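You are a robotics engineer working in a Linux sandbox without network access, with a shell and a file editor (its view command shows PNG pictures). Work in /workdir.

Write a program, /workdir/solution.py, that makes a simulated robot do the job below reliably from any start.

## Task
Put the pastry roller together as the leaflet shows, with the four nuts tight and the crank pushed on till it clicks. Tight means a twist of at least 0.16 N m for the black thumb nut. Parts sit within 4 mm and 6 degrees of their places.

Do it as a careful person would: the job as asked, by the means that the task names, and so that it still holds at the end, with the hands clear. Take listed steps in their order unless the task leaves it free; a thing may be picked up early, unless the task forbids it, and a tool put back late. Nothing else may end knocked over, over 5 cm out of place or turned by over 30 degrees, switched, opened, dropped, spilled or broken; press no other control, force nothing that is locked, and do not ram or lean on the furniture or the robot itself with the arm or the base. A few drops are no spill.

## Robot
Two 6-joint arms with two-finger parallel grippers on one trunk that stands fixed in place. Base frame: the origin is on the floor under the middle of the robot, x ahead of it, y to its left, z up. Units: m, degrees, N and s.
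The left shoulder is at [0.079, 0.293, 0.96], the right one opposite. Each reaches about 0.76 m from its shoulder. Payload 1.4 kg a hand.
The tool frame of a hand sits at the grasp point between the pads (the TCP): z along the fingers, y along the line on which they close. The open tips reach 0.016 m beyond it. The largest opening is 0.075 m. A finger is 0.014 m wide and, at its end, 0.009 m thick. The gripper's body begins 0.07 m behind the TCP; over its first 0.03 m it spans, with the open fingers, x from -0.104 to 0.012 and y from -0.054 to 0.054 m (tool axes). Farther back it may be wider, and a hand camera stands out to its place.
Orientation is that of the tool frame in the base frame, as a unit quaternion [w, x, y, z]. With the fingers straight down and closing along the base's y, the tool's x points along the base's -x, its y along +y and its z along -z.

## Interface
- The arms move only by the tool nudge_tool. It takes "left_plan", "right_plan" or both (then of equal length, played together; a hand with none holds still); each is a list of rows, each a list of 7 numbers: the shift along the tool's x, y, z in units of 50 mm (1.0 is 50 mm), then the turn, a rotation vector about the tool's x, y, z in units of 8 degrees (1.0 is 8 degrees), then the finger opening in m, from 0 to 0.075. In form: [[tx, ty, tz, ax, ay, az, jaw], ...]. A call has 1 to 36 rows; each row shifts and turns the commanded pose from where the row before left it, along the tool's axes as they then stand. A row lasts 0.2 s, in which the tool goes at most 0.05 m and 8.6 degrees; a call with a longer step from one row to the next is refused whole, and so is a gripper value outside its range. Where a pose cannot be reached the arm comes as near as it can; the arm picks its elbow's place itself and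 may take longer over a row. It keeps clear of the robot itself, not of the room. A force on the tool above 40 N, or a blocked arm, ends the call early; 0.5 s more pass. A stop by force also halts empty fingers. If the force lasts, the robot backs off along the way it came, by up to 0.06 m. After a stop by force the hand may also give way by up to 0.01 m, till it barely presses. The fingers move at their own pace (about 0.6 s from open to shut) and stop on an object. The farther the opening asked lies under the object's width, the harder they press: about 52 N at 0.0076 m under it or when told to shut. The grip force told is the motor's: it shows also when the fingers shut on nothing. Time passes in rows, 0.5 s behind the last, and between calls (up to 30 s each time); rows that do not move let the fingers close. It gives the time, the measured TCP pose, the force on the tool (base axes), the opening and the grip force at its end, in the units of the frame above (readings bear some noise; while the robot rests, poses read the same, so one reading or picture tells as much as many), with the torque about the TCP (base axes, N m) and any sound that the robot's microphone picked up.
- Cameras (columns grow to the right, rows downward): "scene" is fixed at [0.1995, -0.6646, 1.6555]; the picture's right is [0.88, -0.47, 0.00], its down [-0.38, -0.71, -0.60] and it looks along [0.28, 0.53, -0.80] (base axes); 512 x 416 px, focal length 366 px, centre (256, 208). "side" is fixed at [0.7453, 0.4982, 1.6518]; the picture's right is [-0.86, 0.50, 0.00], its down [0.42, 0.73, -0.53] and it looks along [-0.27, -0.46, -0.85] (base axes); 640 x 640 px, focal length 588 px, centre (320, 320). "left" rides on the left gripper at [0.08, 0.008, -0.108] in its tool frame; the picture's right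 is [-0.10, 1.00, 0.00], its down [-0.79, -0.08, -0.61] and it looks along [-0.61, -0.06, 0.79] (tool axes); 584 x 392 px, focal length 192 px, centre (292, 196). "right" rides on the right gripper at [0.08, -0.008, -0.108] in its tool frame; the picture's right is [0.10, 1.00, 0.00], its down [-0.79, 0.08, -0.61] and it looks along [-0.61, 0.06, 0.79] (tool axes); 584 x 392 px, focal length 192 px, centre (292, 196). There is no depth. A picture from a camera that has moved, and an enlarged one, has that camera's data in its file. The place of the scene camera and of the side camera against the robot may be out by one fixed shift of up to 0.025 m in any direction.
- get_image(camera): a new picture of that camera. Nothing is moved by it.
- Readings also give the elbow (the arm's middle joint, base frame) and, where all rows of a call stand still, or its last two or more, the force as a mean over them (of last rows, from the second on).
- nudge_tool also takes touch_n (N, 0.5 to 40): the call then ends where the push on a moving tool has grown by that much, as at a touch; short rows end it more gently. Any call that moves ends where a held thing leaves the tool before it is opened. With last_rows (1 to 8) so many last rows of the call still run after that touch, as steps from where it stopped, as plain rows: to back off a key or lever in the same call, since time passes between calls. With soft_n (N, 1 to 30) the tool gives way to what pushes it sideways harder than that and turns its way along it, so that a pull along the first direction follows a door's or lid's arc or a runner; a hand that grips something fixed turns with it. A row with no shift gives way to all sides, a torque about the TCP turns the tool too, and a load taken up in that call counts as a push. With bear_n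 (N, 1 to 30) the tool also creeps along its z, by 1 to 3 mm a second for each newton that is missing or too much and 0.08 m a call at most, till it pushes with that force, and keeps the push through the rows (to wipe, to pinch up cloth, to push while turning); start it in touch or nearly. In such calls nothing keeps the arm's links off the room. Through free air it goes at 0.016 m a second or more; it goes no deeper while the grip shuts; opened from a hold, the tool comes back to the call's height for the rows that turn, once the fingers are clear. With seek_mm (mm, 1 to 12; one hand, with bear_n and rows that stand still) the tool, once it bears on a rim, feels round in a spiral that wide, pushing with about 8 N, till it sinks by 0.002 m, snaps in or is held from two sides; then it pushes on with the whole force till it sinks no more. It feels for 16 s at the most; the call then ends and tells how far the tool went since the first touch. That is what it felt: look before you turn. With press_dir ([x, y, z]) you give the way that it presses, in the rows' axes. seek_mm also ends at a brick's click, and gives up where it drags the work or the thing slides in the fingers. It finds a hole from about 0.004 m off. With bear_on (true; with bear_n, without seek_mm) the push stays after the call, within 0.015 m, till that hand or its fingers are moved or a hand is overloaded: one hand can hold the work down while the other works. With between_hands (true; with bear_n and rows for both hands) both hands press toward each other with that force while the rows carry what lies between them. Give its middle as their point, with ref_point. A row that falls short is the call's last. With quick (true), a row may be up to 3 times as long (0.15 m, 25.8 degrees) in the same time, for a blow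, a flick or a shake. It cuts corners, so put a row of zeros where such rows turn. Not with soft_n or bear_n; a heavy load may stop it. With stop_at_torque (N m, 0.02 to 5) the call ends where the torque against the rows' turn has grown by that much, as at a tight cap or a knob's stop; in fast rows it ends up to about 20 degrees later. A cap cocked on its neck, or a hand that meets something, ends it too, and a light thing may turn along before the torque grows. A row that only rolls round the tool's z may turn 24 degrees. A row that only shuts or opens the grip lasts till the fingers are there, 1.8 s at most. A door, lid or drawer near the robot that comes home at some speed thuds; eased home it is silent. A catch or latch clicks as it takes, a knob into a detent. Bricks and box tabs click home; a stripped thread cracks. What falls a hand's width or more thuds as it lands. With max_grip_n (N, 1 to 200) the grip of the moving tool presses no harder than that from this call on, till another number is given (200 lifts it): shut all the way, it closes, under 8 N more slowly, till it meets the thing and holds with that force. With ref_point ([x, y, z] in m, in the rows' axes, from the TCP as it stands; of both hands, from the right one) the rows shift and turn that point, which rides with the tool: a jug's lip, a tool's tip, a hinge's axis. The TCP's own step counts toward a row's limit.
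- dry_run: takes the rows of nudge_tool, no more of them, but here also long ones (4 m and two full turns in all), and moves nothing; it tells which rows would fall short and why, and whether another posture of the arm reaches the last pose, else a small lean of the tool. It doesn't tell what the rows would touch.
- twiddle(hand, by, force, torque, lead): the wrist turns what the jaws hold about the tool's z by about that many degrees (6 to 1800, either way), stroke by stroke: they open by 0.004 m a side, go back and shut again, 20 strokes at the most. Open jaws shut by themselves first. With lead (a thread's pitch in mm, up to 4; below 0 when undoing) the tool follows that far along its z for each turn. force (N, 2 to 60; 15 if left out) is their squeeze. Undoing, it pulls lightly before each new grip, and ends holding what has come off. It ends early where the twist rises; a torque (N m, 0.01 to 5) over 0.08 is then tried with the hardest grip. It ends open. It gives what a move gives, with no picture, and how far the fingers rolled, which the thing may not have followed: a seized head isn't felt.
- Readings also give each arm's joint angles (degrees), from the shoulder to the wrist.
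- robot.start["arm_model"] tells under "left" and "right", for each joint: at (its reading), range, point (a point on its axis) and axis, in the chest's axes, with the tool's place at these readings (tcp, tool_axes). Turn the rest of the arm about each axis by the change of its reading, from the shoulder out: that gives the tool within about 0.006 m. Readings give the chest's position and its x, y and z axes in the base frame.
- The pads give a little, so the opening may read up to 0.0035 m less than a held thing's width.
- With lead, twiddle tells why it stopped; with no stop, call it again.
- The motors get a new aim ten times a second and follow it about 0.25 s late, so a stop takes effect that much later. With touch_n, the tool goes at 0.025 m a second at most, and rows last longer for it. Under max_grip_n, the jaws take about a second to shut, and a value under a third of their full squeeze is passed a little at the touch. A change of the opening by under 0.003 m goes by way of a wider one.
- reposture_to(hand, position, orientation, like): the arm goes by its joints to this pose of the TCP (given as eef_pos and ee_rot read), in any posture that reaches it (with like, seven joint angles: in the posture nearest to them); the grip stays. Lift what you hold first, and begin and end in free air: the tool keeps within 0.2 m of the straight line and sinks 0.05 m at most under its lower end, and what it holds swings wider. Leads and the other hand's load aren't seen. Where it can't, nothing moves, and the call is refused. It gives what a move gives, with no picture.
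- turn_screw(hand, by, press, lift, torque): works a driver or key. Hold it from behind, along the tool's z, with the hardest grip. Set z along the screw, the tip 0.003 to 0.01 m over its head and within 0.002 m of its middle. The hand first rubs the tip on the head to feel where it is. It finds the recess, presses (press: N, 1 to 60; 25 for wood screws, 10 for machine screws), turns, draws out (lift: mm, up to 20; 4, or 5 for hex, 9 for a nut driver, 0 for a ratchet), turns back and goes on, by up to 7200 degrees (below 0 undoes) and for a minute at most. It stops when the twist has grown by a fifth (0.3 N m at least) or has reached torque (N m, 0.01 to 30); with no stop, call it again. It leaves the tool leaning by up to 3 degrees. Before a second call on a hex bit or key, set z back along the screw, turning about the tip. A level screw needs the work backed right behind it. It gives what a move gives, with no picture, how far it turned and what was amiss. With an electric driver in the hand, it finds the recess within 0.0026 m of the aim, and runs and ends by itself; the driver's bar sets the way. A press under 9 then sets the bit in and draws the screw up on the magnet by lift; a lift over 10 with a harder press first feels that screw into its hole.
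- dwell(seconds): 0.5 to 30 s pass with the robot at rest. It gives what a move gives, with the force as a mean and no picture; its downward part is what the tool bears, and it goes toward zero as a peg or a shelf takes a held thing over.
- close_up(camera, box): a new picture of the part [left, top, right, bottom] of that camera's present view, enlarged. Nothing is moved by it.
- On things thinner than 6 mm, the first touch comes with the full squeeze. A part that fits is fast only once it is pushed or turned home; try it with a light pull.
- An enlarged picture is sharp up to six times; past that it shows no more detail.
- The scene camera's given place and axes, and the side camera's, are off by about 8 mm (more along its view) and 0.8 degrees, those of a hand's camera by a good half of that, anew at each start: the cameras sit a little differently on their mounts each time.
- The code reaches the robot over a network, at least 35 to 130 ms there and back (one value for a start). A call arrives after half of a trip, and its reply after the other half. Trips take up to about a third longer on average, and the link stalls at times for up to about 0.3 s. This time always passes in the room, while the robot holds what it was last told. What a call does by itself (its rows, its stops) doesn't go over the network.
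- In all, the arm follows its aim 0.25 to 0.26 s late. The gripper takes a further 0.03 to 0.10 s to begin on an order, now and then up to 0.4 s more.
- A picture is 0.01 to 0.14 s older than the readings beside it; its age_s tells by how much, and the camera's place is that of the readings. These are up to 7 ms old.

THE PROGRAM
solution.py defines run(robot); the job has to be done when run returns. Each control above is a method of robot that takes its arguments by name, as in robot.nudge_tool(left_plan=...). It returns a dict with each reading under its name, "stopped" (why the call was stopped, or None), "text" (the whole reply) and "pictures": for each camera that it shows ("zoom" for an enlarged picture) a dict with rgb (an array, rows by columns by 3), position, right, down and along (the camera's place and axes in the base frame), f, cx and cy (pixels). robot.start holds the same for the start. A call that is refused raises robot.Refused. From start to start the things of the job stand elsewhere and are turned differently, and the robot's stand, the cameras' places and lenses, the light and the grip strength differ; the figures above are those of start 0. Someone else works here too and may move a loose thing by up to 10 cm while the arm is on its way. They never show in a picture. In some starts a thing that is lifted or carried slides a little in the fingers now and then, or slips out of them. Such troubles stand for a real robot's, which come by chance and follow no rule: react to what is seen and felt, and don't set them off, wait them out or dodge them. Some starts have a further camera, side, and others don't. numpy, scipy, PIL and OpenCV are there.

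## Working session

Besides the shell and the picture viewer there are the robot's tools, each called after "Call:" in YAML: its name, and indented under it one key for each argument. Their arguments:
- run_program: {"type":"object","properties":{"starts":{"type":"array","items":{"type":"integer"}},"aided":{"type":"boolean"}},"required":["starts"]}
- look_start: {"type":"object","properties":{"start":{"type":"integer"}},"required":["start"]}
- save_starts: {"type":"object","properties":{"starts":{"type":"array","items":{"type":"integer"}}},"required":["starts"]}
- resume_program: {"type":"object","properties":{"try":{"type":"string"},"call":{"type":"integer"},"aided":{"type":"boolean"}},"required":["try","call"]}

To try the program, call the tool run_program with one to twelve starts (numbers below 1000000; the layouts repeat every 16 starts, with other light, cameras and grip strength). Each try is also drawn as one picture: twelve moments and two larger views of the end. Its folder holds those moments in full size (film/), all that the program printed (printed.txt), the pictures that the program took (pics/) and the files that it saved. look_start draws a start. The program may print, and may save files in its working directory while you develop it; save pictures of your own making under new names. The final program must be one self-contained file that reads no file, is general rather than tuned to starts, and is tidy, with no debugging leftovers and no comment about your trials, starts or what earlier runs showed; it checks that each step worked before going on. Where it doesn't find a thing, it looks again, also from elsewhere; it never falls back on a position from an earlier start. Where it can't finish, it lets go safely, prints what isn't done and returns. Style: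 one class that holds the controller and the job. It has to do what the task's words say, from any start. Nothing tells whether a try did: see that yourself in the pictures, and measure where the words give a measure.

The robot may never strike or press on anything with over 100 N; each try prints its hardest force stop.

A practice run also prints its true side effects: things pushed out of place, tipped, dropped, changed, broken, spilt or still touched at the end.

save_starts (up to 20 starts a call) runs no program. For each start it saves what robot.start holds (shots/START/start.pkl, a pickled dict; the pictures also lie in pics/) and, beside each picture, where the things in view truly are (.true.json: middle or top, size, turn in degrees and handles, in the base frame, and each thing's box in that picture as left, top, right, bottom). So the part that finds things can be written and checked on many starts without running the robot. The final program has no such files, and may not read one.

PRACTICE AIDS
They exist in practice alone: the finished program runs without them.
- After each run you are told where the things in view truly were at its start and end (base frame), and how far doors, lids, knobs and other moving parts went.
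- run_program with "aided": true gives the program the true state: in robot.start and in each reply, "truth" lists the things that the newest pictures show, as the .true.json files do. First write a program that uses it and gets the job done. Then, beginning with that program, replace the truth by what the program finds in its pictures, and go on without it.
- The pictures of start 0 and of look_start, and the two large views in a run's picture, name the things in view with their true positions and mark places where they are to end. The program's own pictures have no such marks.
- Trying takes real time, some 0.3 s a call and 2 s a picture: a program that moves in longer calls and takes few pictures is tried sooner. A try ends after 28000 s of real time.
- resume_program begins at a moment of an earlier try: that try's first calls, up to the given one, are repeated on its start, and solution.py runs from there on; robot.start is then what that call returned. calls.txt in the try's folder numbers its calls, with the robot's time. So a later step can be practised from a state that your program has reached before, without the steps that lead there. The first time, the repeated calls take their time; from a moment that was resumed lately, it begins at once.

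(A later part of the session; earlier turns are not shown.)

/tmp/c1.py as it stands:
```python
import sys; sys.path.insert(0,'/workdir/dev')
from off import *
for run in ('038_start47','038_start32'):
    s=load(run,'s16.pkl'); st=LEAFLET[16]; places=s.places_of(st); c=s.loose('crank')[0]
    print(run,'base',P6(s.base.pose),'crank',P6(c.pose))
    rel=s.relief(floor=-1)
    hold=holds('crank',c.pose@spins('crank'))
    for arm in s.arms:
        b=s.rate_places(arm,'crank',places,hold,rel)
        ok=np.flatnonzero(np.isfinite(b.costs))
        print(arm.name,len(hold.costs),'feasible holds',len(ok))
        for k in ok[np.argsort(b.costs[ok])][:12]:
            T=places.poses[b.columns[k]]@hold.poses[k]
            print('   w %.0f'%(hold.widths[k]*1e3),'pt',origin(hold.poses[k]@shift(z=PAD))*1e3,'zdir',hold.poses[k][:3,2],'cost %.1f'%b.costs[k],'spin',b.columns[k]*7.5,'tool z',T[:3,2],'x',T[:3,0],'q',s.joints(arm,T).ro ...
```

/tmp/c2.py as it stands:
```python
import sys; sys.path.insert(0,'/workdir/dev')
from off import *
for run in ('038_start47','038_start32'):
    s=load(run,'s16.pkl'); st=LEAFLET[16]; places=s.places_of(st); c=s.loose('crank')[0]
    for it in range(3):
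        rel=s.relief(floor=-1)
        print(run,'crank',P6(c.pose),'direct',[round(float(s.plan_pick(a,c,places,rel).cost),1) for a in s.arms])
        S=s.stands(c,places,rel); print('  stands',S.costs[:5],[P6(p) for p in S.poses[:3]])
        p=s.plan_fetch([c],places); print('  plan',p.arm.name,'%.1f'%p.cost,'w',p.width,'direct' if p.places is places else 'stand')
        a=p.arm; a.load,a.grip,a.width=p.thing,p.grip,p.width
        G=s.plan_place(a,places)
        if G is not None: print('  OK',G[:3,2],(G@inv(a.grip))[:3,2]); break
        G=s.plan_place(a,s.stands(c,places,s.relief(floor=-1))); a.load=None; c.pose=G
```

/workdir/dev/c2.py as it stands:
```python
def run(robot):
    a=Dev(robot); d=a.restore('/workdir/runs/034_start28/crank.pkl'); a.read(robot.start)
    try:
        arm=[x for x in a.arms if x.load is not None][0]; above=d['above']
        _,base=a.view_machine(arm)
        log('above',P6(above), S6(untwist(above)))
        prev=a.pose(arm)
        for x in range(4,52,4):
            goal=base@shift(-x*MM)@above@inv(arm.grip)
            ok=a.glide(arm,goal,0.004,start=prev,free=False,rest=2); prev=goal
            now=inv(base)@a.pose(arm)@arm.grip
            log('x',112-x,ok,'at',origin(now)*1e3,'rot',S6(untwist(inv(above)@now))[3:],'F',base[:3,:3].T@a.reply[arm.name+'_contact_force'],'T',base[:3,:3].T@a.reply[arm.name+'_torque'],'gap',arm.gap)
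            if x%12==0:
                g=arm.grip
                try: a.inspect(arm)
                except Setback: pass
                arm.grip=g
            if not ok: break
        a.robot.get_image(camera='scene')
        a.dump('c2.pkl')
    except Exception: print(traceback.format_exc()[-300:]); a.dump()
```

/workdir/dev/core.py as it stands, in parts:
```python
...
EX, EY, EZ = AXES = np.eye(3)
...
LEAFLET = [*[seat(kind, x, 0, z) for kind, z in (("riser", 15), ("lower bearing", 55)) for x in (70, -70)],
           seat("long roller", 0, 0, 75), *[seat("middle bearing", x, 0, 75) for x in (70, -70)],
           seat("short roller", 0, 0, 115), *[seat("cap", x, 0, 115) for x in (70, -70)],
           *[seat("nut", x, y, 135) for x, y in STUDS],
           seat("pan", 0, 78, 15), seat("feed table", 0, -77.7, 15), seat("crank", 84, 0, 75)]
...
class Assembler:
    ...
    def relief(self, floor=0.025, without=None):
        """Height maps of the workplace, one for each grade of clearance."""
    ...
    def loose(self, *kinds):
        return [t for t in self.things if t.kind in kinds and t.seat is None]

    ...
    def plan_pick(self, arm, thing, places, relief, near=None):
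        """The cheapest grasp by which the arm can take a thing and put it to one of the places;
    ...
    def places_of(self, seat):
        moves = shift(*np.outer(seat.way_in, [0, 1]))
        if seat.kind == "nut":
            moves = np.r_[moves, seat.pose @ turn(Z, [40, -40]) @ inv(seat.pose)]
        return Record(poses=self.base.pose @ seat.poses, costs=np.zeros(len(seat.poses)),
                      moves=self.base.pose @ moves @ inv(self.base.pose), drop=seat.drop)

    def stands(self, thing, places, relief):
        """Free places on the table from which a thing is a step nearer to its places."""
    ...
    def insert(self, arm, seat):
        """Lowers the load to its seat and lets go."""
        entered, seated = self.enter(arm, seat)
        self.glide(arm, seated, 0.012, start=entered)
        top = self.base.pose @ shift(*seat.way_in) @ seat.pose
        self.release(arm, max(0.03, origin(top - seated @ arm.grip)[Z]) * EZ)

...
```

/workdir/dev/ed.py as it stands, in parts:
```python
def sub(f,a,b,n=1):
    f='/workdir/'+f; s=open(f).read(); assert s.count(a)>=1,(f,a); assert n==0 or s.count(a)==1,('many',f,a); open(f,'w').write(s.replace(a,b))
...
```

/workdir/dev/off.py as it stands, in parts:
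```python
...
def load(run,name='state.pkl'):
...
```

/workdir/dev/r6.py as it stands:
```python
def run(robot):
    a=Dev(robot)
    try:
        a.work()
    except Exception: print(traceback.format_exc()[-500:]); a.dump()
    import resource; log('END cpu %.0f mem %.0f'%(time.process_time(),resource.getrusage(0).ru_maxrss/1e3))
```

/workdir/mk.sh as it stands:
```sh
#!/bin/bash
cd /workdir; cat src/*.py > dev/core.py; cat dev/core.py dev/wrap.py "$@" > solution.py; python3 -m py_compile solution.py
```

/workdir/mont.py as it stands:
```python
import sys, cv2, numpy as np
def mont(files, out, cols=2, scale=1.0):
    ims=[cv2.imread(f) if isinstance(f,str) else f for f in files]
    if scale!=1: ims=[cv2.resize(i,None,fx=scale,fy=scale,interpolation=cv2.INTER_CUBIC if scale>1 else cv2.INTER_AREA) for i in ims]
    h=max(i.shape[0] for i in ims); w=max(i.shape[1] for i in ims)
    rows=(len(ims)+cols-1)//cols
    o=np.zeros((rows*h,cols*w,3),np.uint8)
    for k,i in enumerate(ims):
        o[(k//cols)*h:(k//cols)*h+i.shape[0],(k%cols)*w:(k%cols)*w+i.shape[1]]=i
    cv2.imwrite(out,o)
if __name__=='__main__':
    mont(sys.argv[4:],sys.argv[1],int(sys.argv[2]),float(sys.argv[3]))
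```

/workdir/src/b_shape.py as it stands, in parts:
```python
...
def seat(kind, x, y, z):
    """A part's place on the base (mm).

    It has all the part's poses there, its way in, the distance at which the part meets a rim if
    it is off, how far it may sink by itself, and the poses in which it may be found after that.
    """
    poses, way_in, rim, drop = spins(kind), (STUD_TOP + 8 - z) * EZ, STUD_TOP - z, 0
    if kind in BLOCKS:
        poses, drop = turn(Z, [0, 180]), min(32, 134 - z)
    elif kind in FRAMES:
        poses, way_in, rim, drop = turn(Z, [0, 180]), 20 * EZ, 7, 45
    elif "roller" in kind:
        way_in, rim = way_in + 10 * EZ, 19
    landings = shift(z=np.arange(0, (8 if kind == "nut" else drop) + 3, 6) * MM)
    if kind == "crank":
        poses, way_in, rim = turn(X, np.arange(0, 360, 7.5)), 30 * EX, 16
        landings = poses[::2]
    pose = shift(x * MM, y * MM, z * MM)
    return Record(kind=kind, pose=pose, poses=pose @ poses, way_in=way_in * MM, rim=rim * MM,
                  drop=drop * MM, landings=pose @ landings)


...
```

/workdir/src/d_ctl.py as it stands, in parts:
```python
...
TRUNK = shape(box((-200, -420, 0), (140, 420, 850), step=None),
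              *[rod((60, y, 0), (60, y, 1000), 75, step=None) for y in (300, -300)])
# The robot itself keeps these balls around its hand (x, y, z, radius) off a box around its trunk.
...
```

View /workdir/v/a.png

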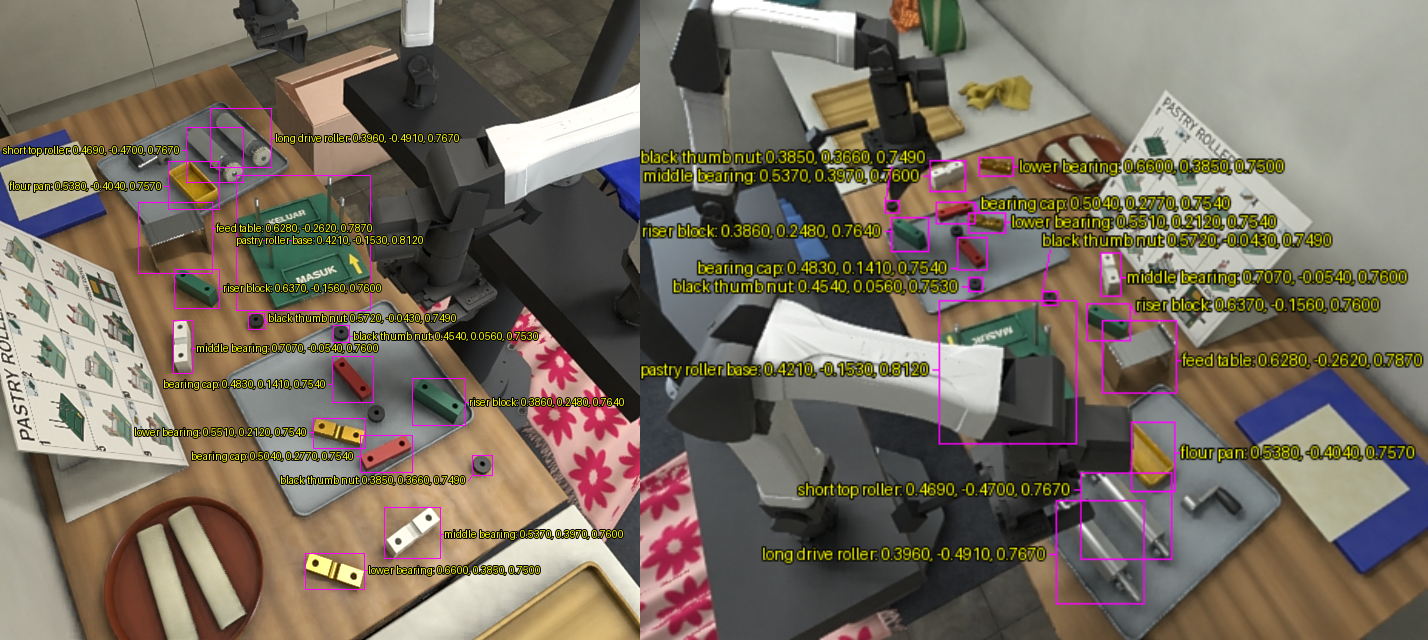

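```bash
cd /workdir && tail -qn1 runs/038_start*/log.txt; ls -l --time-style=full-iso runs/038_start*/log.txt runs/038_start*/s0.pkl runs/038_start*/pics/000_left.png | awk '{print $7,$9}'; cat > /tmp/e6.py <<'EOF'
import sys,re; sys.path.insert(0,'/workdir/dev')
from ed import *
sub('src/d_ctl.py','(60, y, 1000), 75,','(60, y, 1000), 52,')
sub('src/b_shape.py','30 * EX, 16','28 * EX, 16')
EOF
python3 /tmp/e6.py; ./mk.sh dev/r6.py; export OMP_NUM_THREADS=1; time python3 /tmp/c2.py; python3 /tmp/c1.py 
```

```text
[932 1871] END cpu 155 mem 480
[1014 1868] END cpu 206 mem 558
[739 1586] END cpu 172 mem 785
[1225 2217] END cpu 265 mem 537
14:05:24.064106531 runs/038_start32/log.txt
00:00:00.000000000 runs/038_start32/pics/000_left.png
13:29:13.263508626 runs/038_start32/s0.pkl
14:08:50.826413016 runs/038_start36/log.txt
00:00:00.000000000 runs/038_start36/pics/000_left.png
13:29:57.669074041 runs/038_start36/s0.pkl
14:02:16.517985203 runs/038_start40/log.txt
00:00:00.000000000 runs/038_start40/pics/000_left.png
13:29:40.743192131 runs/038_start40/s0.pkl
14:13:54.826001773 runs/038_start47/log.txt
00:00:00.000000000 runs/038_start47/pics/000_left.png
13:29:47.753809722 runs/038_start47/s0.pkl
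038_start47 crank [ 498.9 -555.3  754.8  -90.5    2.3] direct [inf, inf]
  stands [11.19 11.42 11.46 11.46 11.52] [array([ 490. , -435. ,  757.9, -135. ,    2. ]), array([ 505. , -420. ,  757.9, -120. ,    2. ]), array([ 520. , -435. ,  757.9,  180. ,    2. ])]
  plan right 14.3 w 0.02 stand
038_start47 crank [ 490.  -480.   757.9 -135.     2. ] direct [inf, 12.9]
  stands [11.56 11.59 11.79 11.99 13.15] [array([ 415. , -525. ,  757.9,  120. ,    2. ]), array([ 430. , -525. ,  757.9,  120. ,    2. ]), array([ 415. , -540. ,  757.9,  105. ,    2. ])]
  plan right 12.9 w 0.022 direct
  OK [0.02 0.26 0.97] [ 0.24 -0.27 -0.93]
038_start32 crank [ 557.2 -500.1  758.3  -80.5    2.5] direct [inf, inf]
  stands [9.   9.2  9.27 9.39 9.42] [array([ 490. , -465. ,  757.1,  150. ,    2. ]), array([ 595. , -390. ,  757.1,  165. ,    2. ]), array([ 520. , -420. ,  757.1, -165. ,    2. ])]
  plan right 13.7 w 0.02 stand
038_start32 crank [ 550.  -405.   757.1 -150.     2. ] direct [inf, 8.4]
  stands [ 9.58 11.07 11.15 11.16 11.23] [array([ 475. , -465. ,  757.1,  165. ,    2. ]), array([ 550. , -210. ,  753.1, -120. ,    2. ]), array([ 580. , -165. ,  753.1, -135. ,    2. ])]
  plan right 8.4 w 0.022 direct
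  OK [0.03 0.26 0.97] [ 0.35 -0.29 -0.89]
038_start47 base [ 394.2 -237.9  740.9  175.     0. ] crank [ 498.9 -555.3  754.8  -90.5    2.3]
left 270 feasible holds 8
   w 22 pt [44. 50.  2.] zdir [-0.5   0.   -0.87] cost 7.1 spin 37.5 tool z [ 0.45 -0.57 -0.69] x [-0.89 -0.23 -0.4 ] q [-69.  45.  83.   6. -11. -69.]
   w 22 pt [51. 50.  2.] zdir [-0.5   0.   -0.87] cost 7.4 spin 37.5 tool z [ 0.45 -0.57 -0.69] x [-0.89 -0.23 -0.4 ] q [-70.  45.  84.   6. -12. -70.]
   w 22 pt [51. 50.  2.] zdir [-0.38  0.   -0.92] cost 11.2 spin 30.0 tool z [ 0.34 -0.49 -0.8 ] x [-0.94 -0.11 -0.33] q [-68.  51.  68.  25.  -6. -67.]
   w 22 pt [44. 50. -1.] zdir [-0.5   0.   -0.87] cost 11.4 spin 30.0 tool z [ 0.46 -0.47 -0.75] x [-0.88 -0.17 -0.43] q [-70.  51.  71.  19. -14. -68.]
   w 22 pt [44. 50.  2.] zdir [-0.38  0.   -0.92] cost 11.5 spin 22.5 tool z [ 0.35 -0.39 -0.85] x [-0.93 -0.07 -0.35] q [-69.  60.  49.  41.  -9. -66.]
   w 22 pt [44. 50. -1.] zdir [-0.38  0.   -0.92] cost 11.6 spin 22.5 tool z [ 0.35 -0.39 -0.85] x [-0.93 -0.07 -0.35] q [-69.  61.  48.  41.  -9. -66.]
   w 22 pt [51. 50. -1.] zdir [-0.5   0.   -0.87] cost 12.4 spin 37.5 tool z [ 0.45 -0.57 -0.69] x [-0.89 -0.23 -0.4 ] q [-70.  45.  84.   5. -12. -70.]
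   w 22 pt [51. 50. -1.] zdir [-0.38  0.   -0.92] cost 13.9 spin 52.5 tool z [ 0.32 -0.76 -0.56] x [-0.95 -0.22 -0.23] q [-65.  42.  99. -17.   4. -72.]
right 270 feasible holds 9
   w 22 pt [44. 50.  2.] zdir [-0.5   0.   -0.87] cost 7.1 spin 37.5 tool z [ 0.45 -0.57 -0.69] x [-0.89 -0.23 -0.4 ] q [ 42.   2. 143.  37.  46.  36.]
   w 22 pt [51. 50.  2.] zdir [-0.5   0.   -0.87] cost 7.4 spin 37.5 tool z [ 0.45 -0.57 -0.69] x [-0.89 -0.23 -0.4 ] q [ 43.   1. 143.  39.  46.  38.]
   w 22 pt [51. 50.  2.] zdir [-0.26  0.   -0.97] cost 9.8 spin 15.0 tool z [ 0.24 -0.27 -0.93] x [-0.97  0.02 -0.25] q [ 21.  -6. 145.  32.  19.  20.]
   w 22 pt [44. 50.  2.] zdir [-0.38  0.   -0.92] cost 10.3 spin 22.5 tool z [ 0.35 -0.39 -0.85] x [-0.93 -0.07 -0.35] q [ 29.  -7. 146.  30.  30.  25.]
   w 22 pt [44. 50. -1.] zdir [-0.38  0.   -0.92] cost 10.3 spin 22.5 tool z [ 0.35 -0.39 -0.85] x [-0.93 -0.07 -0.35] q [ 28.  -6. 147.  29.  30.  24.]
   w 22 pt [51. 50.  2.] zdir [-0.38  0.   -0.92] cost 10.6 spin 22.5 tool z [ 0.35 -0.39 -0.85] x [-0.93 -0.07 -0.35] q [ 30.  -8. 147.  31.  30.  26.]
   w 22 pt [44. 50. -1.] zdir [-0.5   0.   -0.87] cost 11.4 spin 30.0 tool z [ 0.46 -0.47 -0.75] x [-0.88 -0.17 -0.43] q [ 37.  -6. 148.  29.  40.  29.]
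   w 22 pt [51. 50. -1.] zdir [-0.5   0.   -0.87] cost 12.4 spin 37.5 tool z [ 0.45 -0.57 -0.69] x [-0.89 -0.23 -0.4 ] q [ 43.   1. 144.  38.  46.  37.]
   w 22 pt [51. 50. -1.] zdir [-0.38  0.   -0.92] cost 13.9 spin 52.5 tool z [ 0.32 -0.76 -0.56] x [-0.95 -0.22 -0.23] q [ 46.  21. 127.  60.  49.  51.]
038_start32 base [ 415.7 -152.7  740.1  172.7    0. ] crank [ 557.2 -500.1  758.3  -80.5    2.5]
left 270 feasible holds 11
   w 22 pt [51. 50.  2.] zdir [-0.38  0.   -0.92] cost 5.2 spin 15.0 tool z [ 0.35 -0.29 -0.89] x [-0.93  0.02 -0.37] q [-66.  45.  76.  33. -10. -57.]
   w 22 pt [51. 50. -1.] zdir [-0.38  0.   -0.92] cost 5.2 spin 15.0 tool z [ 0.35 -0.29 -0.89] x [-0.93  0.02 -0.37] q [-66.  45.  76.  33. -10. -57.]
   w 22 pt [37. 50. -1.] zdir [-0.5   0.   -0.87] cost 5.2 spin 15.0 tool z [ 0.47 -0.29 -0.84] x [-0.88 -0.02 -0.48] q [-67.  44.  80.  27. -17. -57.]
   w 22 pt [37. 50.  2.] zdir [-0.5   0.   -0.87] cost 5.2 spin 15.0 tool z [ 0.47 -0.29 -0.84] x [-0.88 -0.02 -0.48] q [-67.  44.  80.  27. -17. -57.]
   w 22 pt [44. 50.  2.] zdir [-0.5   0.   -0.87] cost 5.2 spin 7.5 tool z [ 0.48 -0.18 -0.86] x [-0.87  0.05 -0.5 ] q [-69.  50.  69.  39. -22. -57.]
   w 22 pt [44. 50. -1.] zdir [-0.5   0.   -0.87] cost 5.5 spin 15.0 tool z [ 0.47 -0.29 -0.84] x [-0.88 -0.02 -0.48] q [-68.  43.  81.  26. -18. -58.]
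   w 22 pt [51. 50.  2.] zdir [-0.5   0.   -0.87] cost 5.6 spin 7.5 tool z [ 0.48 -0.18 -0.86] x [-0.87  0.05 -0.5 ] q [-70.  49.  70.  38. -22. -58.]
   w 22 pt [51. 50. -1.] zdir [-0.5   0.   -0.87] cost 5.8 spin 15.0 tool z [ 0.47 -0.29 -0.84] x [-0.88 -0.02 -0.48] q [-68.  43.  82.  26. -18. -58.]
   w 22 pt [51. 50.  2.] zdir [-0.26  0.   -0.97] cost 9.8 spin 15.0 tool z [ 0.22 -0.28 -0.93] x [-0.97  0.06 -0.25] q [-63.  49.  68.  41.  -3. -55.]
   w 22 pt [44. 50.  2.] zdir [-0.38  0.   -0.92] cost 9.9 spin 15.0 tool z [ 0.35 -0.29 -0.89] x [-0.93  0.02 -0.37] q [-65.  46.  74.  34. -10. -56.]
   w 22 pt [44. 50. -1.] zdir [-0.38  0.   -0.92] cost 9.9 spin 15.0 tool z [ 0.35 -0.29 -0.89] x [-0.93  0.02 -0.37] q [-65.  46.  74.  33. -10. -56.]
right 270 feasible holds 11
   w 22 pt [51. 50.  2.] zdir [-0.38  0.   -0.92] cost 5.2 spin 15.0 tool z [ 0.35 -0.29 -0.89] x [-0.93  0.02 -0.37] q [ 40.   6. 133.  35.  25.  39.]
   w 22 pt [51. 50. -1.] zdir [-0.38  0.   -0.92] cost 5.2 spin 15.0 tool z [ 0.35 -0.29 -0.89] x [-0.93  0.02 -0.37] q [ 40.   7. 133.  34.  25.  38.]
   w 22 pt [37. 50.  2.] zdir [-0.5   0.   -0.87] cost 5.2 spin 15.0 tool z [ 0.47 -0.29 -0.84] x [-0.88 -0.02 -0.48] q [ 41.   5. 137.  27.  31.  37.]
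   w 22 pt [44. 50.  2.] zdir [-0.5   0.   -0.87] cost 5.5 spin 15.0 tool z [ 0.47 -0.29 -0.84] x [-0.88 -0.02 -0.48] q [ 43.   4. 138.  28.  31.  38.]
   w 22 pt [51. 50.  2.] zdir [-0.5   0.   -0.87] cost 5.8 spin 15.0 tool z [ 0.47 -0.29 -0.84] x [-0.88 -0.02 -0.48] q [ 44.   3. 138.  29.  31.  40.]
   w 22 pt [44. 50. -1.] zdir [-0.5   0.   -0.87] cost 5.9 spin 22.5 tool z [ 0.45 -0.39 -0.8 ] x [-0.88 -0.08 -0.46] q [ 46.  10. 132.  36.  36.  41.]
   w 22 pt [51. 50. -1.] zdir [-0.5   0.   -0.87] cost 6.2 spin 22.5 tool z [ 0.45 -0.39 -0.8 ] x [-0.88 -0.08 -0.46] q [ 47.   9. 132.  37.  36.  43.]
   w 22 pt [51. 50.  2.] zdir [-0.26  0.   -0.97] cost 9.8 spin 15.0 tool z [ 0.22 -0.28 -0.93] x [-0.97  0.06 -0.25] q [ 37.  11. 128.  41.  20.  37.]
   w 22 pt [44. 50.  2.] zdir [-0.38  0.   -0.92] cost 9.9 spin 15.0 tool z [ 0.35 -0.29 -0.89] x [-0.93  0.02 -0.37] q [ 39.   7. 132.  34.  25.  37.]
   w 22 pt [44. 50. -1.] zdir [-0.38  0.   -0.92] cost 9.9 spin 15.0 tool z [ 0.35 -0.29 -0.89] x [-0.93  0.02 -0.37] q [ 39.   8. 133.  33.  25.  37.]
   w 22 pt [37. 50. -1.] zdir [-0.5   0.   -0.87] cost 10.2 spin 15.0 tool z [ 0.47 -0.29 -0.84] x [-0.88 -0.02 -0.48] q [ 41.   5. 137.  26.  31.  37.]
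real	0m21.240s
user	0m19.790s
sys	0m1.444s
```

```bash
cd /workdir && cat > /tmp/m1.py <<'EOF'
import sys; sys.path.insert(0,'/workdir/dev')
from off import *
import tracemalloc,resource
print('base',resource.getrusage(0).ru_maxrss/1e3)
s=load('038_start40','s0.pkl')
tracemalloc.start()
for k in (0,2,4,10,14,15,16):
    st=LEAFLET[k]; places=s.places_of(st); th=s.loose(st.kind)[0]; rel=s.relief(floor=-1)
    tracemalloc.reset_peak(); t=time.time(); s.plan_pick(s.arms[1],th,places,rel); a=tracemalloc.get_traced_memory()[1]/1e6; t1=time.time()
    tracemalloc.reset_peak(); S=s.stands(th,places,rel); b=tracemalloc.get_traced_memory()[1]/1e6; t2=time.time()
    tracemalloc.reset_peak(); s.plan_pick(s.arms[1],th,S,rel); c=tracemalloc.get_traced_memory()[1]/1e6; t3=time.time()
    print(st.kind,'direct %.0f MB %.1fs; stands %.0f MB %.1fs; pick %.0f MB %.1fs'%(a,t1-t,b,t2-t1,c,t3-t2))
EOF
export OMP_NUM_THREADS=1; python3 /tmp/m1.py
```

```text
base 143.216
riser direct 99 MB 0.5s; stands 240 MB 0.9s; pick 175 MB 1.3s
lower bearing direct 103 MB 0.3s; stands 226 MB 1.3s; pick 175 MB 1.9s
long roller direct 56 MB 0.3s; stands 230 MB 1.2s; pick 118 MB 0.6s
nut direct 62 MB 0.3s; stands 96 MB 1.2s; pick 84 MB 0.9s
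pan direct 189 MB 0.7s; stands 324 MB 1.4s; pick 236 MB 1.8s
feed table direct 72 MB 0.3s; stands 192 MB 0.6s; pick 111 MB 0.6s
crank direct 83 MB 0.6s; stands 213 MB 1.3s; pick 74 MB 0.7s
```

```bash
cd /workdir && ./mk.sh dev/r6.py && python3 -m pyflakes dev/core.py 2>/dev/null | head; free -m; df -h . | tail -1; du -sh runs
```

```text
               total        used        free      shared  buff/cache   available
Mem:            3987         348        3594          13         271        3638
Swap:              0           0           0
/dev/vda        252G  3.2G   79G   4% /
1.7G	runs
```

Call:
run_program:
  starts: [33,34,41,44,45,63]

```text
start 33: the program ran to its end; ended at 378 s after 258 calls; force stops 0; side effects: none; picture: runs/042_start33/film.png
truly, at the start (base frame, m): pastry roller base middle [0.43, -0.05, 0.812], turned -90.0 degrees; riser block middle [0.472, 0.502, 0.76], turned -33.0 degrees; riser block middle [0.45, 0.338, 0.764], turned 81.0 degrees; lower bearing middle [0.397, 0.077, 0.75], turned -92.0 degrees; lower bearing middle [0.336, 0.349, 0.754], turned 121.0 degrees; middle bearing middle [0.582, 0.224, 0.764], turned -15.0 degrees; middle bearing middle [0.489, 0.237, 0.764], turned 119.0 degrees; bearing cap middle [0.605, 0.463, 0.75], turned 46.0 degrees; bearing cap middle [0.662, 0.172, 0.75], turned 11.0 degrees; long drive roller middle [0.325, -0.379, 0.767], turned -177.0 degrees; short top roller middle [0.399, -0.366, 0.767], turned -177.0 degrees; feed table middle [0.51, -0.242, 0.789], turned -114.0 degrees; flour pan middle [0.627, 0.003, 0.753], turned 5.0 degrees; black thumb nut middle [0.416, 0.199, 0.753], turned -127.0 degrees; black thumb nut middle [0.384, 0.433, 0.749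], turned -32.0 degrees; black thumb nut middle [0.297, 0.453, 0.749], turned -90.0 degrees
truly, at the end (base frame, m): pastry roller base middle [0.43, -0.05, 0.812], turned -90.0 degrees; riser block middle [0.429, 0.021, 0.776], turned -90.0 degrees; riser block middle [0.43, -0.121, 0.776], turned 90.0 degrees; lower bearing middle [0.43, 0.021, 0.806], turned -90.0 degrees; lower bearing middle [0.43, -0.12, 0.806], turned 90.0 degrees; middle bearing middle [0.43, -0.121, 0.836], turned -90.0 degrees; middle bearing middle [0.476, 0.267, 0.755], turned 131.0 degrees; bearing cap middle [0.605, 0.463, 0.75], turned 46.0 degrees; bearing cap middle [0.662, 0.172, 0.75], turned 11.0 degrees; long drive roller middle [0.43, -0.052, 0.816], turned 180.0 degrees; short top roller middle [0.399, -0.366, 0.767], turned -177.0 degrees; feed table middle [0.51, -0.242, 0.789], turned -114.0 degrees; flour pan middle [0.627, 0.003, 0.753], turned 5.0 degrees; black thumb nut middle [0.416, 0.199, 0.753], turned -127.0 degrees; black thumb nut middle [0.384, 0.433, 0.749], turned -32.0 degrees; black thumb nut middle [0.297, 0.453, 0.749], turned -90.0 degrees
[196] the middle bearing does not sit in the hand as it should
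[213] the middle bearing does not sit in the hand as it should
[256] no grasp for the middle bearing is within reach
[256] no grasp for the middle bearing is within reach
[256] no grasp for the middle bearing is within reach
[256] no grasp for the middle bearing is within reach
[256] no grasp for the middle bearing is within reach
Stopped because no grasp for the middle bearing is within reach. Not fitted: middle bearing, short roller, cap, cap, nut, nut, nut, nut, pan, feed table, crank

start 34: the program ran to its end; ended at 129 s after 65 calls; force stops 0; side effects: none; picture: runs/042_start34/film.png
truly, at the start (base frame, m): pastry roller base middle [0.425, -0.124, 0.812], turned -76.0 degrees; riser block middle [0.348, 0.301, 0.764], turned -172.0 degrees; riser block middle [0.45, 0.438, 0.76], turned 98.0 degrees; lower bearing middle [0.5, 0.191, 0.754], turned 117.0 degrees; lower bearing middle [0.44, 0.245, 0.754], turned -90.0 degrees; middle bearing middle [0.435, 0.044, 0.76], turned -98.0 degrees; middle bearing middle [0.629, 0.359, 0.76], turned 72.0 degrees; bearing cap middle [0.611, -0.061, 0.75], turned -157.0 degrees; bearing cap middle [0.561, 0.031, 0.75], turned 88.0 degrees; long drive roller middle [0.336, -0.417, 0.767], turned 180.0 degrees; short top roller middle [0.411, -0.408, 0.767], turned 180.0 degrees; feed table middle [0.596, -0.36, 0.789], turned 149.0 degrees; flour pan middle [0.49, -0.355, 0.757], turned -90.0 degrees; black thumb nut middle [0.574, 0.251, 0.753], turned 53.0 degrees; black thumb nut middle [0.353, 0.184, 0.753], turned -81.0 degrees; black thumb nut middle [0.285, 0.041, 0.749], turned 14.0 degrees
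truly, at the end (base frame, m): pastry roller base middle [0.425, -0.124, 0.812], turned -76.0 degrees; riser block middle [0.348, 0.301, 0.764], turned -172.0 degrees; riser block middle [0.45, 0.438, 0.76], turned 98.0 degrees; lower bearing middle [0.5, 0.191, 0.754], turned 117.0 degrees; lower bearing middle [0.44, 0.245, 0.754], turned -90.0 degrees; middle bearing middle [0.435, 0.044, 0.76], turned -98.0 degrees; middle bearing middle [0.629, 0.359, 0.76], turned 72.0 degrees; bearing cap middle [0.611, -0.061, 0.75], turned -157.0 degrees; bearing cap middle [0.561, 0.031, 0.75], turned 88.0 degrees; long drive roller middle [0.336, -0.417, 0.767], turned 180.0 degrees; short top roller middle [0.411, -0.408, 0.767], turned 180.0 degrees; feed table middle [0.596, -0.36, 0.789], turned 149.0 degrees; flour pan middle [0.49, -0.355, 0.757], turned -90.0 degrees; black thumb nut middle [0.574, 0.251, 0.753], turned 53.0 degrees; black thumb nut middle [0.353, 0.184, 0.753], turned -81.0 degrees; black thumb nut middle [0.285, 0.041, 0.749], turned 14.0 degrees
Stopped because row 22 steps farther than a row can; nothing moved. Not fitted: riser, riser, lower bearing, lower bearing, long roller, middle bearing, middle bearing, short roller, cap, cap, nut, nut, nut, nut, pan, feed table, crank

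start 41: the program ran to its end; ended at 221 s after 124 calls; force stops 0; side effects: none; picture: runs/042_start41/film.png
truly, at the start (base frame, m): pastry roller base middle [0.363, -0.249, 0.812], turned 93.0 degrees; riser block middle [0.309, 0.235, 0.764], turned 89.0 degrees; riser block middle [0.361, 0.025, 0.764], turned 134.0 degrees; lower bearing middle [0.34, 0.085, 0.754], turned -90.0 degrees; lower bearing middle [0.286, 0.15, 0.754], turned 117.0 degrees; middle bearing middle [0.362, -0.075, 0.76], turned -137.0 degrees; middle bearing middle [0.229, 0.321, 0.76], turned 156.0 degrees; bearing cap middle [0.472, 0.087, 0.754], turned -25.0 degrees; bearing cap middle [0.554, -0.115, 0.75], turned 179.0 degrees; long drive roller middle [0.236, -0.517, 0.767], turned 180.0 degrees; short top roller middle [0.311, -0.508, 0.767], turned 180.0 degrees; feed table middle [0.44, -0.422, 0.791], turned -11.0 degrees; flour pan middle [0.544, -0.307, 0.753], turned 78.0 degrees; black thumb nut middle [0.274, 0.005, 0.753], turned -102.0 degrees; black thumb nut middle [0.196, -0.198, 0.749], turned -149.0 degrees; black thumb nut middle [0.461, 0.21, 0.753], turned -135.0 degrees
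truly, at the end (base frame, m): pastry roller base middle [0.363, -0.249, 0.812], turned 93.0 degrees; riser block middle [0.366, -0.319, 0.776], turned 94.0 degrees; riser block middle [0.358, -0.179, 0.776], turned 93.0 degrees; lower bearing middle [0.34, 0.085, 0.754], turned -90.0 degrees; lower bearing middle [0.286, 0.15, 0.754], turned 117.0 degrees; middle bearing middle [0.362, -0.075, 0.76], turned -137.0 degrees; middle bearing middle [0.229, 0.321, 0.76], turned 156.0 degrees; bearing cap middle [0.472, 0.087, 0.754], turned -25.0 degrees; bearing cap middle [0.554, -0.115, 0.75], turned 179.0 degrees; long drive roller middle [0.236, -0.517, 0.767], turned 180.0 degrees; short top roller middle [0.311, -0.508, 0.767], turned 180.0 degrees; feed table middle [0.44, -0.422, 0.791], turned -11.0 degrees; flour pan middle [0.544, -0.307, 0.753], turned 78.0 degrees; black thumb nut middle [0.274, 0.005, 0.753], turned -102.0 degrees; black thumb nut middle [0.196, -0.198, 0.749], turned -149.0 degrees; black thumb nut middle [0.461, 0.21, 0.753], turned -135.0 degrees
Stopped because row 15 steps farther than a row can; nothing moved. Not fitted: lower bearing, lower bearing, long roller, middle bearing, middle bearing, short roller, cap, cap, nut, nut, nut, nut, pan, feed table, crank

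start 44: the program ran to its end; ended at 527 s after 342 calls; force stops 0; side effects: none; picture: runs/042_start44/film.png
truly, at the start (base frame, m): pastry roller base middle [0.314, -0.067, 0.812], turned 80.0 degrees; riser block middle [0.341, 0.169, 0.764], turned 53.0 degrees; riser block middle [0.235, 0.353, 0.764], turned -105.0 degrees; lower bearing middle [0.34, 0.235, 0.754], turned -90.0 degrees; lower bearing middle [0.206, 0.097, 0.75], turned -121.0 degrees; middle bearing middle [0.246, 0.163, 0.764], turned 73.0 degrees; middle bearing middle [0.308, 0.493, 0.76], turned -109.0 degrees; bearing cap middle [0.454, 0.384, 0.754], turned -89.0 degrees; bearing cap middle [0.541, -0.02, 0.75], turned 15.0 degrees; long drive roller middle [0.236, -0.367, 0.767], turned 180.0 degrees; short top roller middle [0.311, -0.358, 0.767], turned 180.0 degrees; feed table middle [0.508, -0.275, 0.789], turned 3.0 degrees; flour pan middle [0.39, -0.305, 0.757], turned -90.0 degrees; black thumb nut middle [0.435, 0.337, 0.753], turned -102.0 degrees; black thumb nut middle [0.282, 0.292, 0.753], turned -168.0 degrees; black thumb nut middle [0.224, 0.423, 0.749], turned 77.0 degrees
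truly, at the end (base frame, m): pastry roller base middle [0.314, -0.067, 0.812], turned 80.0 degrees; riser block middle [0.326, 0.002, 0.776], turned 80.0 degrees; riser block middle [0.302, -0.135, 0.776], turned -100.0 degrees; lower bearing middle [0.326, 0.002, 0.806], turned -100.0 degrees; lower bearing middle [0.302, -0.135, 0.806], turned -100.0 degrees; middle bearing middle [0.326, 0.002, 0.836], turned 80.0 degrees; middle bearing middle [0.302, -0.136, 0.836], turned -100.0 degrees; bearing cap middle [0.325, 0.002, 0.866], turned -100.0 degrees; bearing cap middle [0.541, -0.02, 0.75], turned 15.0 degrees; long drive roller middle [0.315, -0.063, 0.816], turned -10.0 degrees; short top roller middle [0.313, -0.072, 0.856], turned -10.0 degrees; feed table middle [0.508, -0.275, 0.789], turned 3.0 degrees; flour pan middle [0.39, -0.305, 0.757], turned -90.0 degrees; black thumb nut middle [0.435, 0.337, 0.753], turned -102.0 degrees; black thumb nut middle [0.282, 0.292, 0.753], turned -168.0 degrees; black thumb nut middle [0.224, 0.423, 0.749], turned 77.0 degrees
[71] the riser does not sit in the hand as it should
[168] the lower bearing is not where it was
[179] the lower bearing is not where it was
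Stopped because row 14 steps farther than a row can; nothing moved. Not fitted: cap, nut, nut, nut, nut, pan, feed table, crank

start 45: the program ran to its end; ended at 233 s after 134 calls; force stops 0; side effects: none; picture: runs/042_start45/film.png
truly, at the start (base frame, m): pastry roller base middle [0.417, -0.18, 0.812], turned 28.0 degrees; riser block middle [0.391, 0.168, 0.764], turned 124.0 degrees; riser block middle [0.564, 0.33, 0.76], turned 9.0 degrees; lower bearing middle [0.396, 0.047, 0.754], turned -141.0 degrees; lower bearing middle [0.292, 0.11, 0.754], turned 14.0 degrees; middle bearing middle [0.492, 0.108, 0.764], turned 173.0 degrees; middle bearing middle [0.502, 0.205, 0.764], turned -90.0 degrees; bearing cap middle [0.61, -0.224, 0.75], turned 168.0 degrees; bearing cap middle [0.599, -0.025, 0.75], turned -175.0 degrees; long drive roller middle [0.274, -0.524, 0.767], turned -179.0 degrees; short top roller middle [0.349, -0.513, 0.767], turned -179.0 degrees; feed table middle [0.552, -0.4, 0.789], turned 28.0 degrees; flour pan middle [0.427, -0.458, 0.757], turned -89.0 degrees; black thumb nut middle [0.351, 0.302, 0.749], turned 10.0 degrees; black thumb nut middle [0.233, -0.142, 0.749], turned -140.0 degrees; black thumb nut middle [0.26, 0.291, 0.749], turned -103.0 degrees
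truly, at the end (base frame, m): pastry roller base middle [0.417, -0.18, 0.812], turned 28.0 degrees; riser block middle [0.478, -0.147, 0.776], turned 28.0 degrees; riser block middle [0.356, -0.213, 0.776], turned 28.0 degrees; lower bearing middle [0.396, 0.047, 0.754], turned -141.0 degrees; lower bearing middle [0.292, 0.11, 0.754], turned 14.0 degrees; middle bearing middle [0.492, 0.108, 0.764], turned 173.0 degrees; middle bearing middle [0.502, 0.205, 0.764], turned -90.0 degrees; bearing cap middle [0.61, -0.224, 0.75], turned 168.0 degrees; bearing cap middle [0.599, -0.025, 0.75], turned -175.0 degrees; long drive roller middle [0.274, -0.524, 0.767], turned -179.0 degrees; short top roller middle [0.349, -0.513, 0.767], turned -179.0 degrees; feed table middle [0.552, -0.4, 0.789], turned 28.0 degrees; flour pan middle [0.427, -0.458, 0.757], turned -89.0 degrees; black thumb nut middle [0.351, 0.302, 0.749], turned 10.0 degrees; black thumb nut middle [0.233, -0.142, 0.749], turned -140.0 degrees; black thumb nut middle [0.26, 0.291, 0.749], turned -103.0 degrees
Stopped because row 25 steps farther than a row can; nothing moved. Not fitted: lower bearing, lower bearing, long roller, middle bearing, middle bearing, short roller, cap, cap, nut, nut, nut, nut, pan, feed table, crank

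start 63: the program ran to its end; ended at 53 s after 32 calls; force stops 0; side effects: none; picture: runs/042_start63/film.png
truly, at the start (base frame, m): pastry roller base middle [0.4, -0.237, 0.812], turned 175.0 degrees; riser block middle [0.318, 0.3, 0.76], turned 167.0 degrees; riser block middle [0.485, 0.024, 0.764], turned 110.0 degrees; lower bearing middle [0.517, 0.154, 0.754], turned 70.0 degrees; lower bearing middle [0.699, 0.072, 0.75], turned 177.0 degrees; middle bearing middle [0.64, 0.222, 0.76], turned -147.0 degrees; middle bearing middle [0.537, 0.21, 0.764], turned -90.0 degrees; bearing cap middle [0.607, -0.122, 0.75], turned 3.0 degrees; bearing cap middle [0.563, 0.044, 0.754], turned 2.0 degrees; long drive roller middle [0.343, -0.514, 0.767], turned 179.0 degrees; short top roller middle [0.418, -0.505, 0.767], turned 179.0 degrees; feed table middle [0.547, -0.447, 0.791], turned 128.0 degrees; flour pan middle [0.651, -0.242, 0.753], turned -61.0 degrees; black thumb nut middle [0.395, -0.073, 0.749], turned -33.0 degrees; black thumb nut middle [0.33, 0.05, 0.753], turned -93.0 degrees; black thumb nut middle [0.335, 0.136, 0.753], turned -95.0 degrees
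truly, at the end (base frame, m): pastry roller base middle [0.4, -0.237, 0.812], turned 175.0 degrees; riser block middle [0.318, 0.3, 0.76], turned 167.0 degrees; riser block middle [0.485, 0.024, 0.764], turned 110.0 degrees; lower bearing middle [0.517, 0.154, 0.754], turned 70.0 degrees; lower bearing middle [0.699, 0.072, 0.75], turned 177.0 degrees; middle bearing middle [0.64, 0.222, 0.76], turned -147.0 degrees; middle bearing middle [0.537, 0.21, 0.764], turned -90.0 degrees; bearing cap middle [0.607, -0.122, 0.75], turned 3.0 degrees; bearing cap middle [0.563, 0.044, 0.754], turned 2.0 degrees; long drive roller middle [0.343, -0.514, 0.767], turned 179.0 degrees; short top roller middle [0.418, -0.505, 0.767], turned 179.0 degrees; feed table middle [0.547, -0.447, 0.791], turned 128.0 degrees; flour pan middle [0.651, -0.242, 0.753], turned -61.0 degrees; black thumb nut middle [0.395, -0.073, 0.749], turned -33.0 degrees; black thumb nut middle [0.33, 0.05, 0.753], turned -93.0 degrees; black thumb nut middle [0.335, 0.136, 0.753], turned -95.0 degrees
Stopped because row 1 steps farther than a row can; nothing moved. Not fitted: riser, riser, lower bearing, lower bearing, long roller, middle bearing, middle bearing, short roller, cap, cap, nut, nut, nut, nut, pan, feed table, crank
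```

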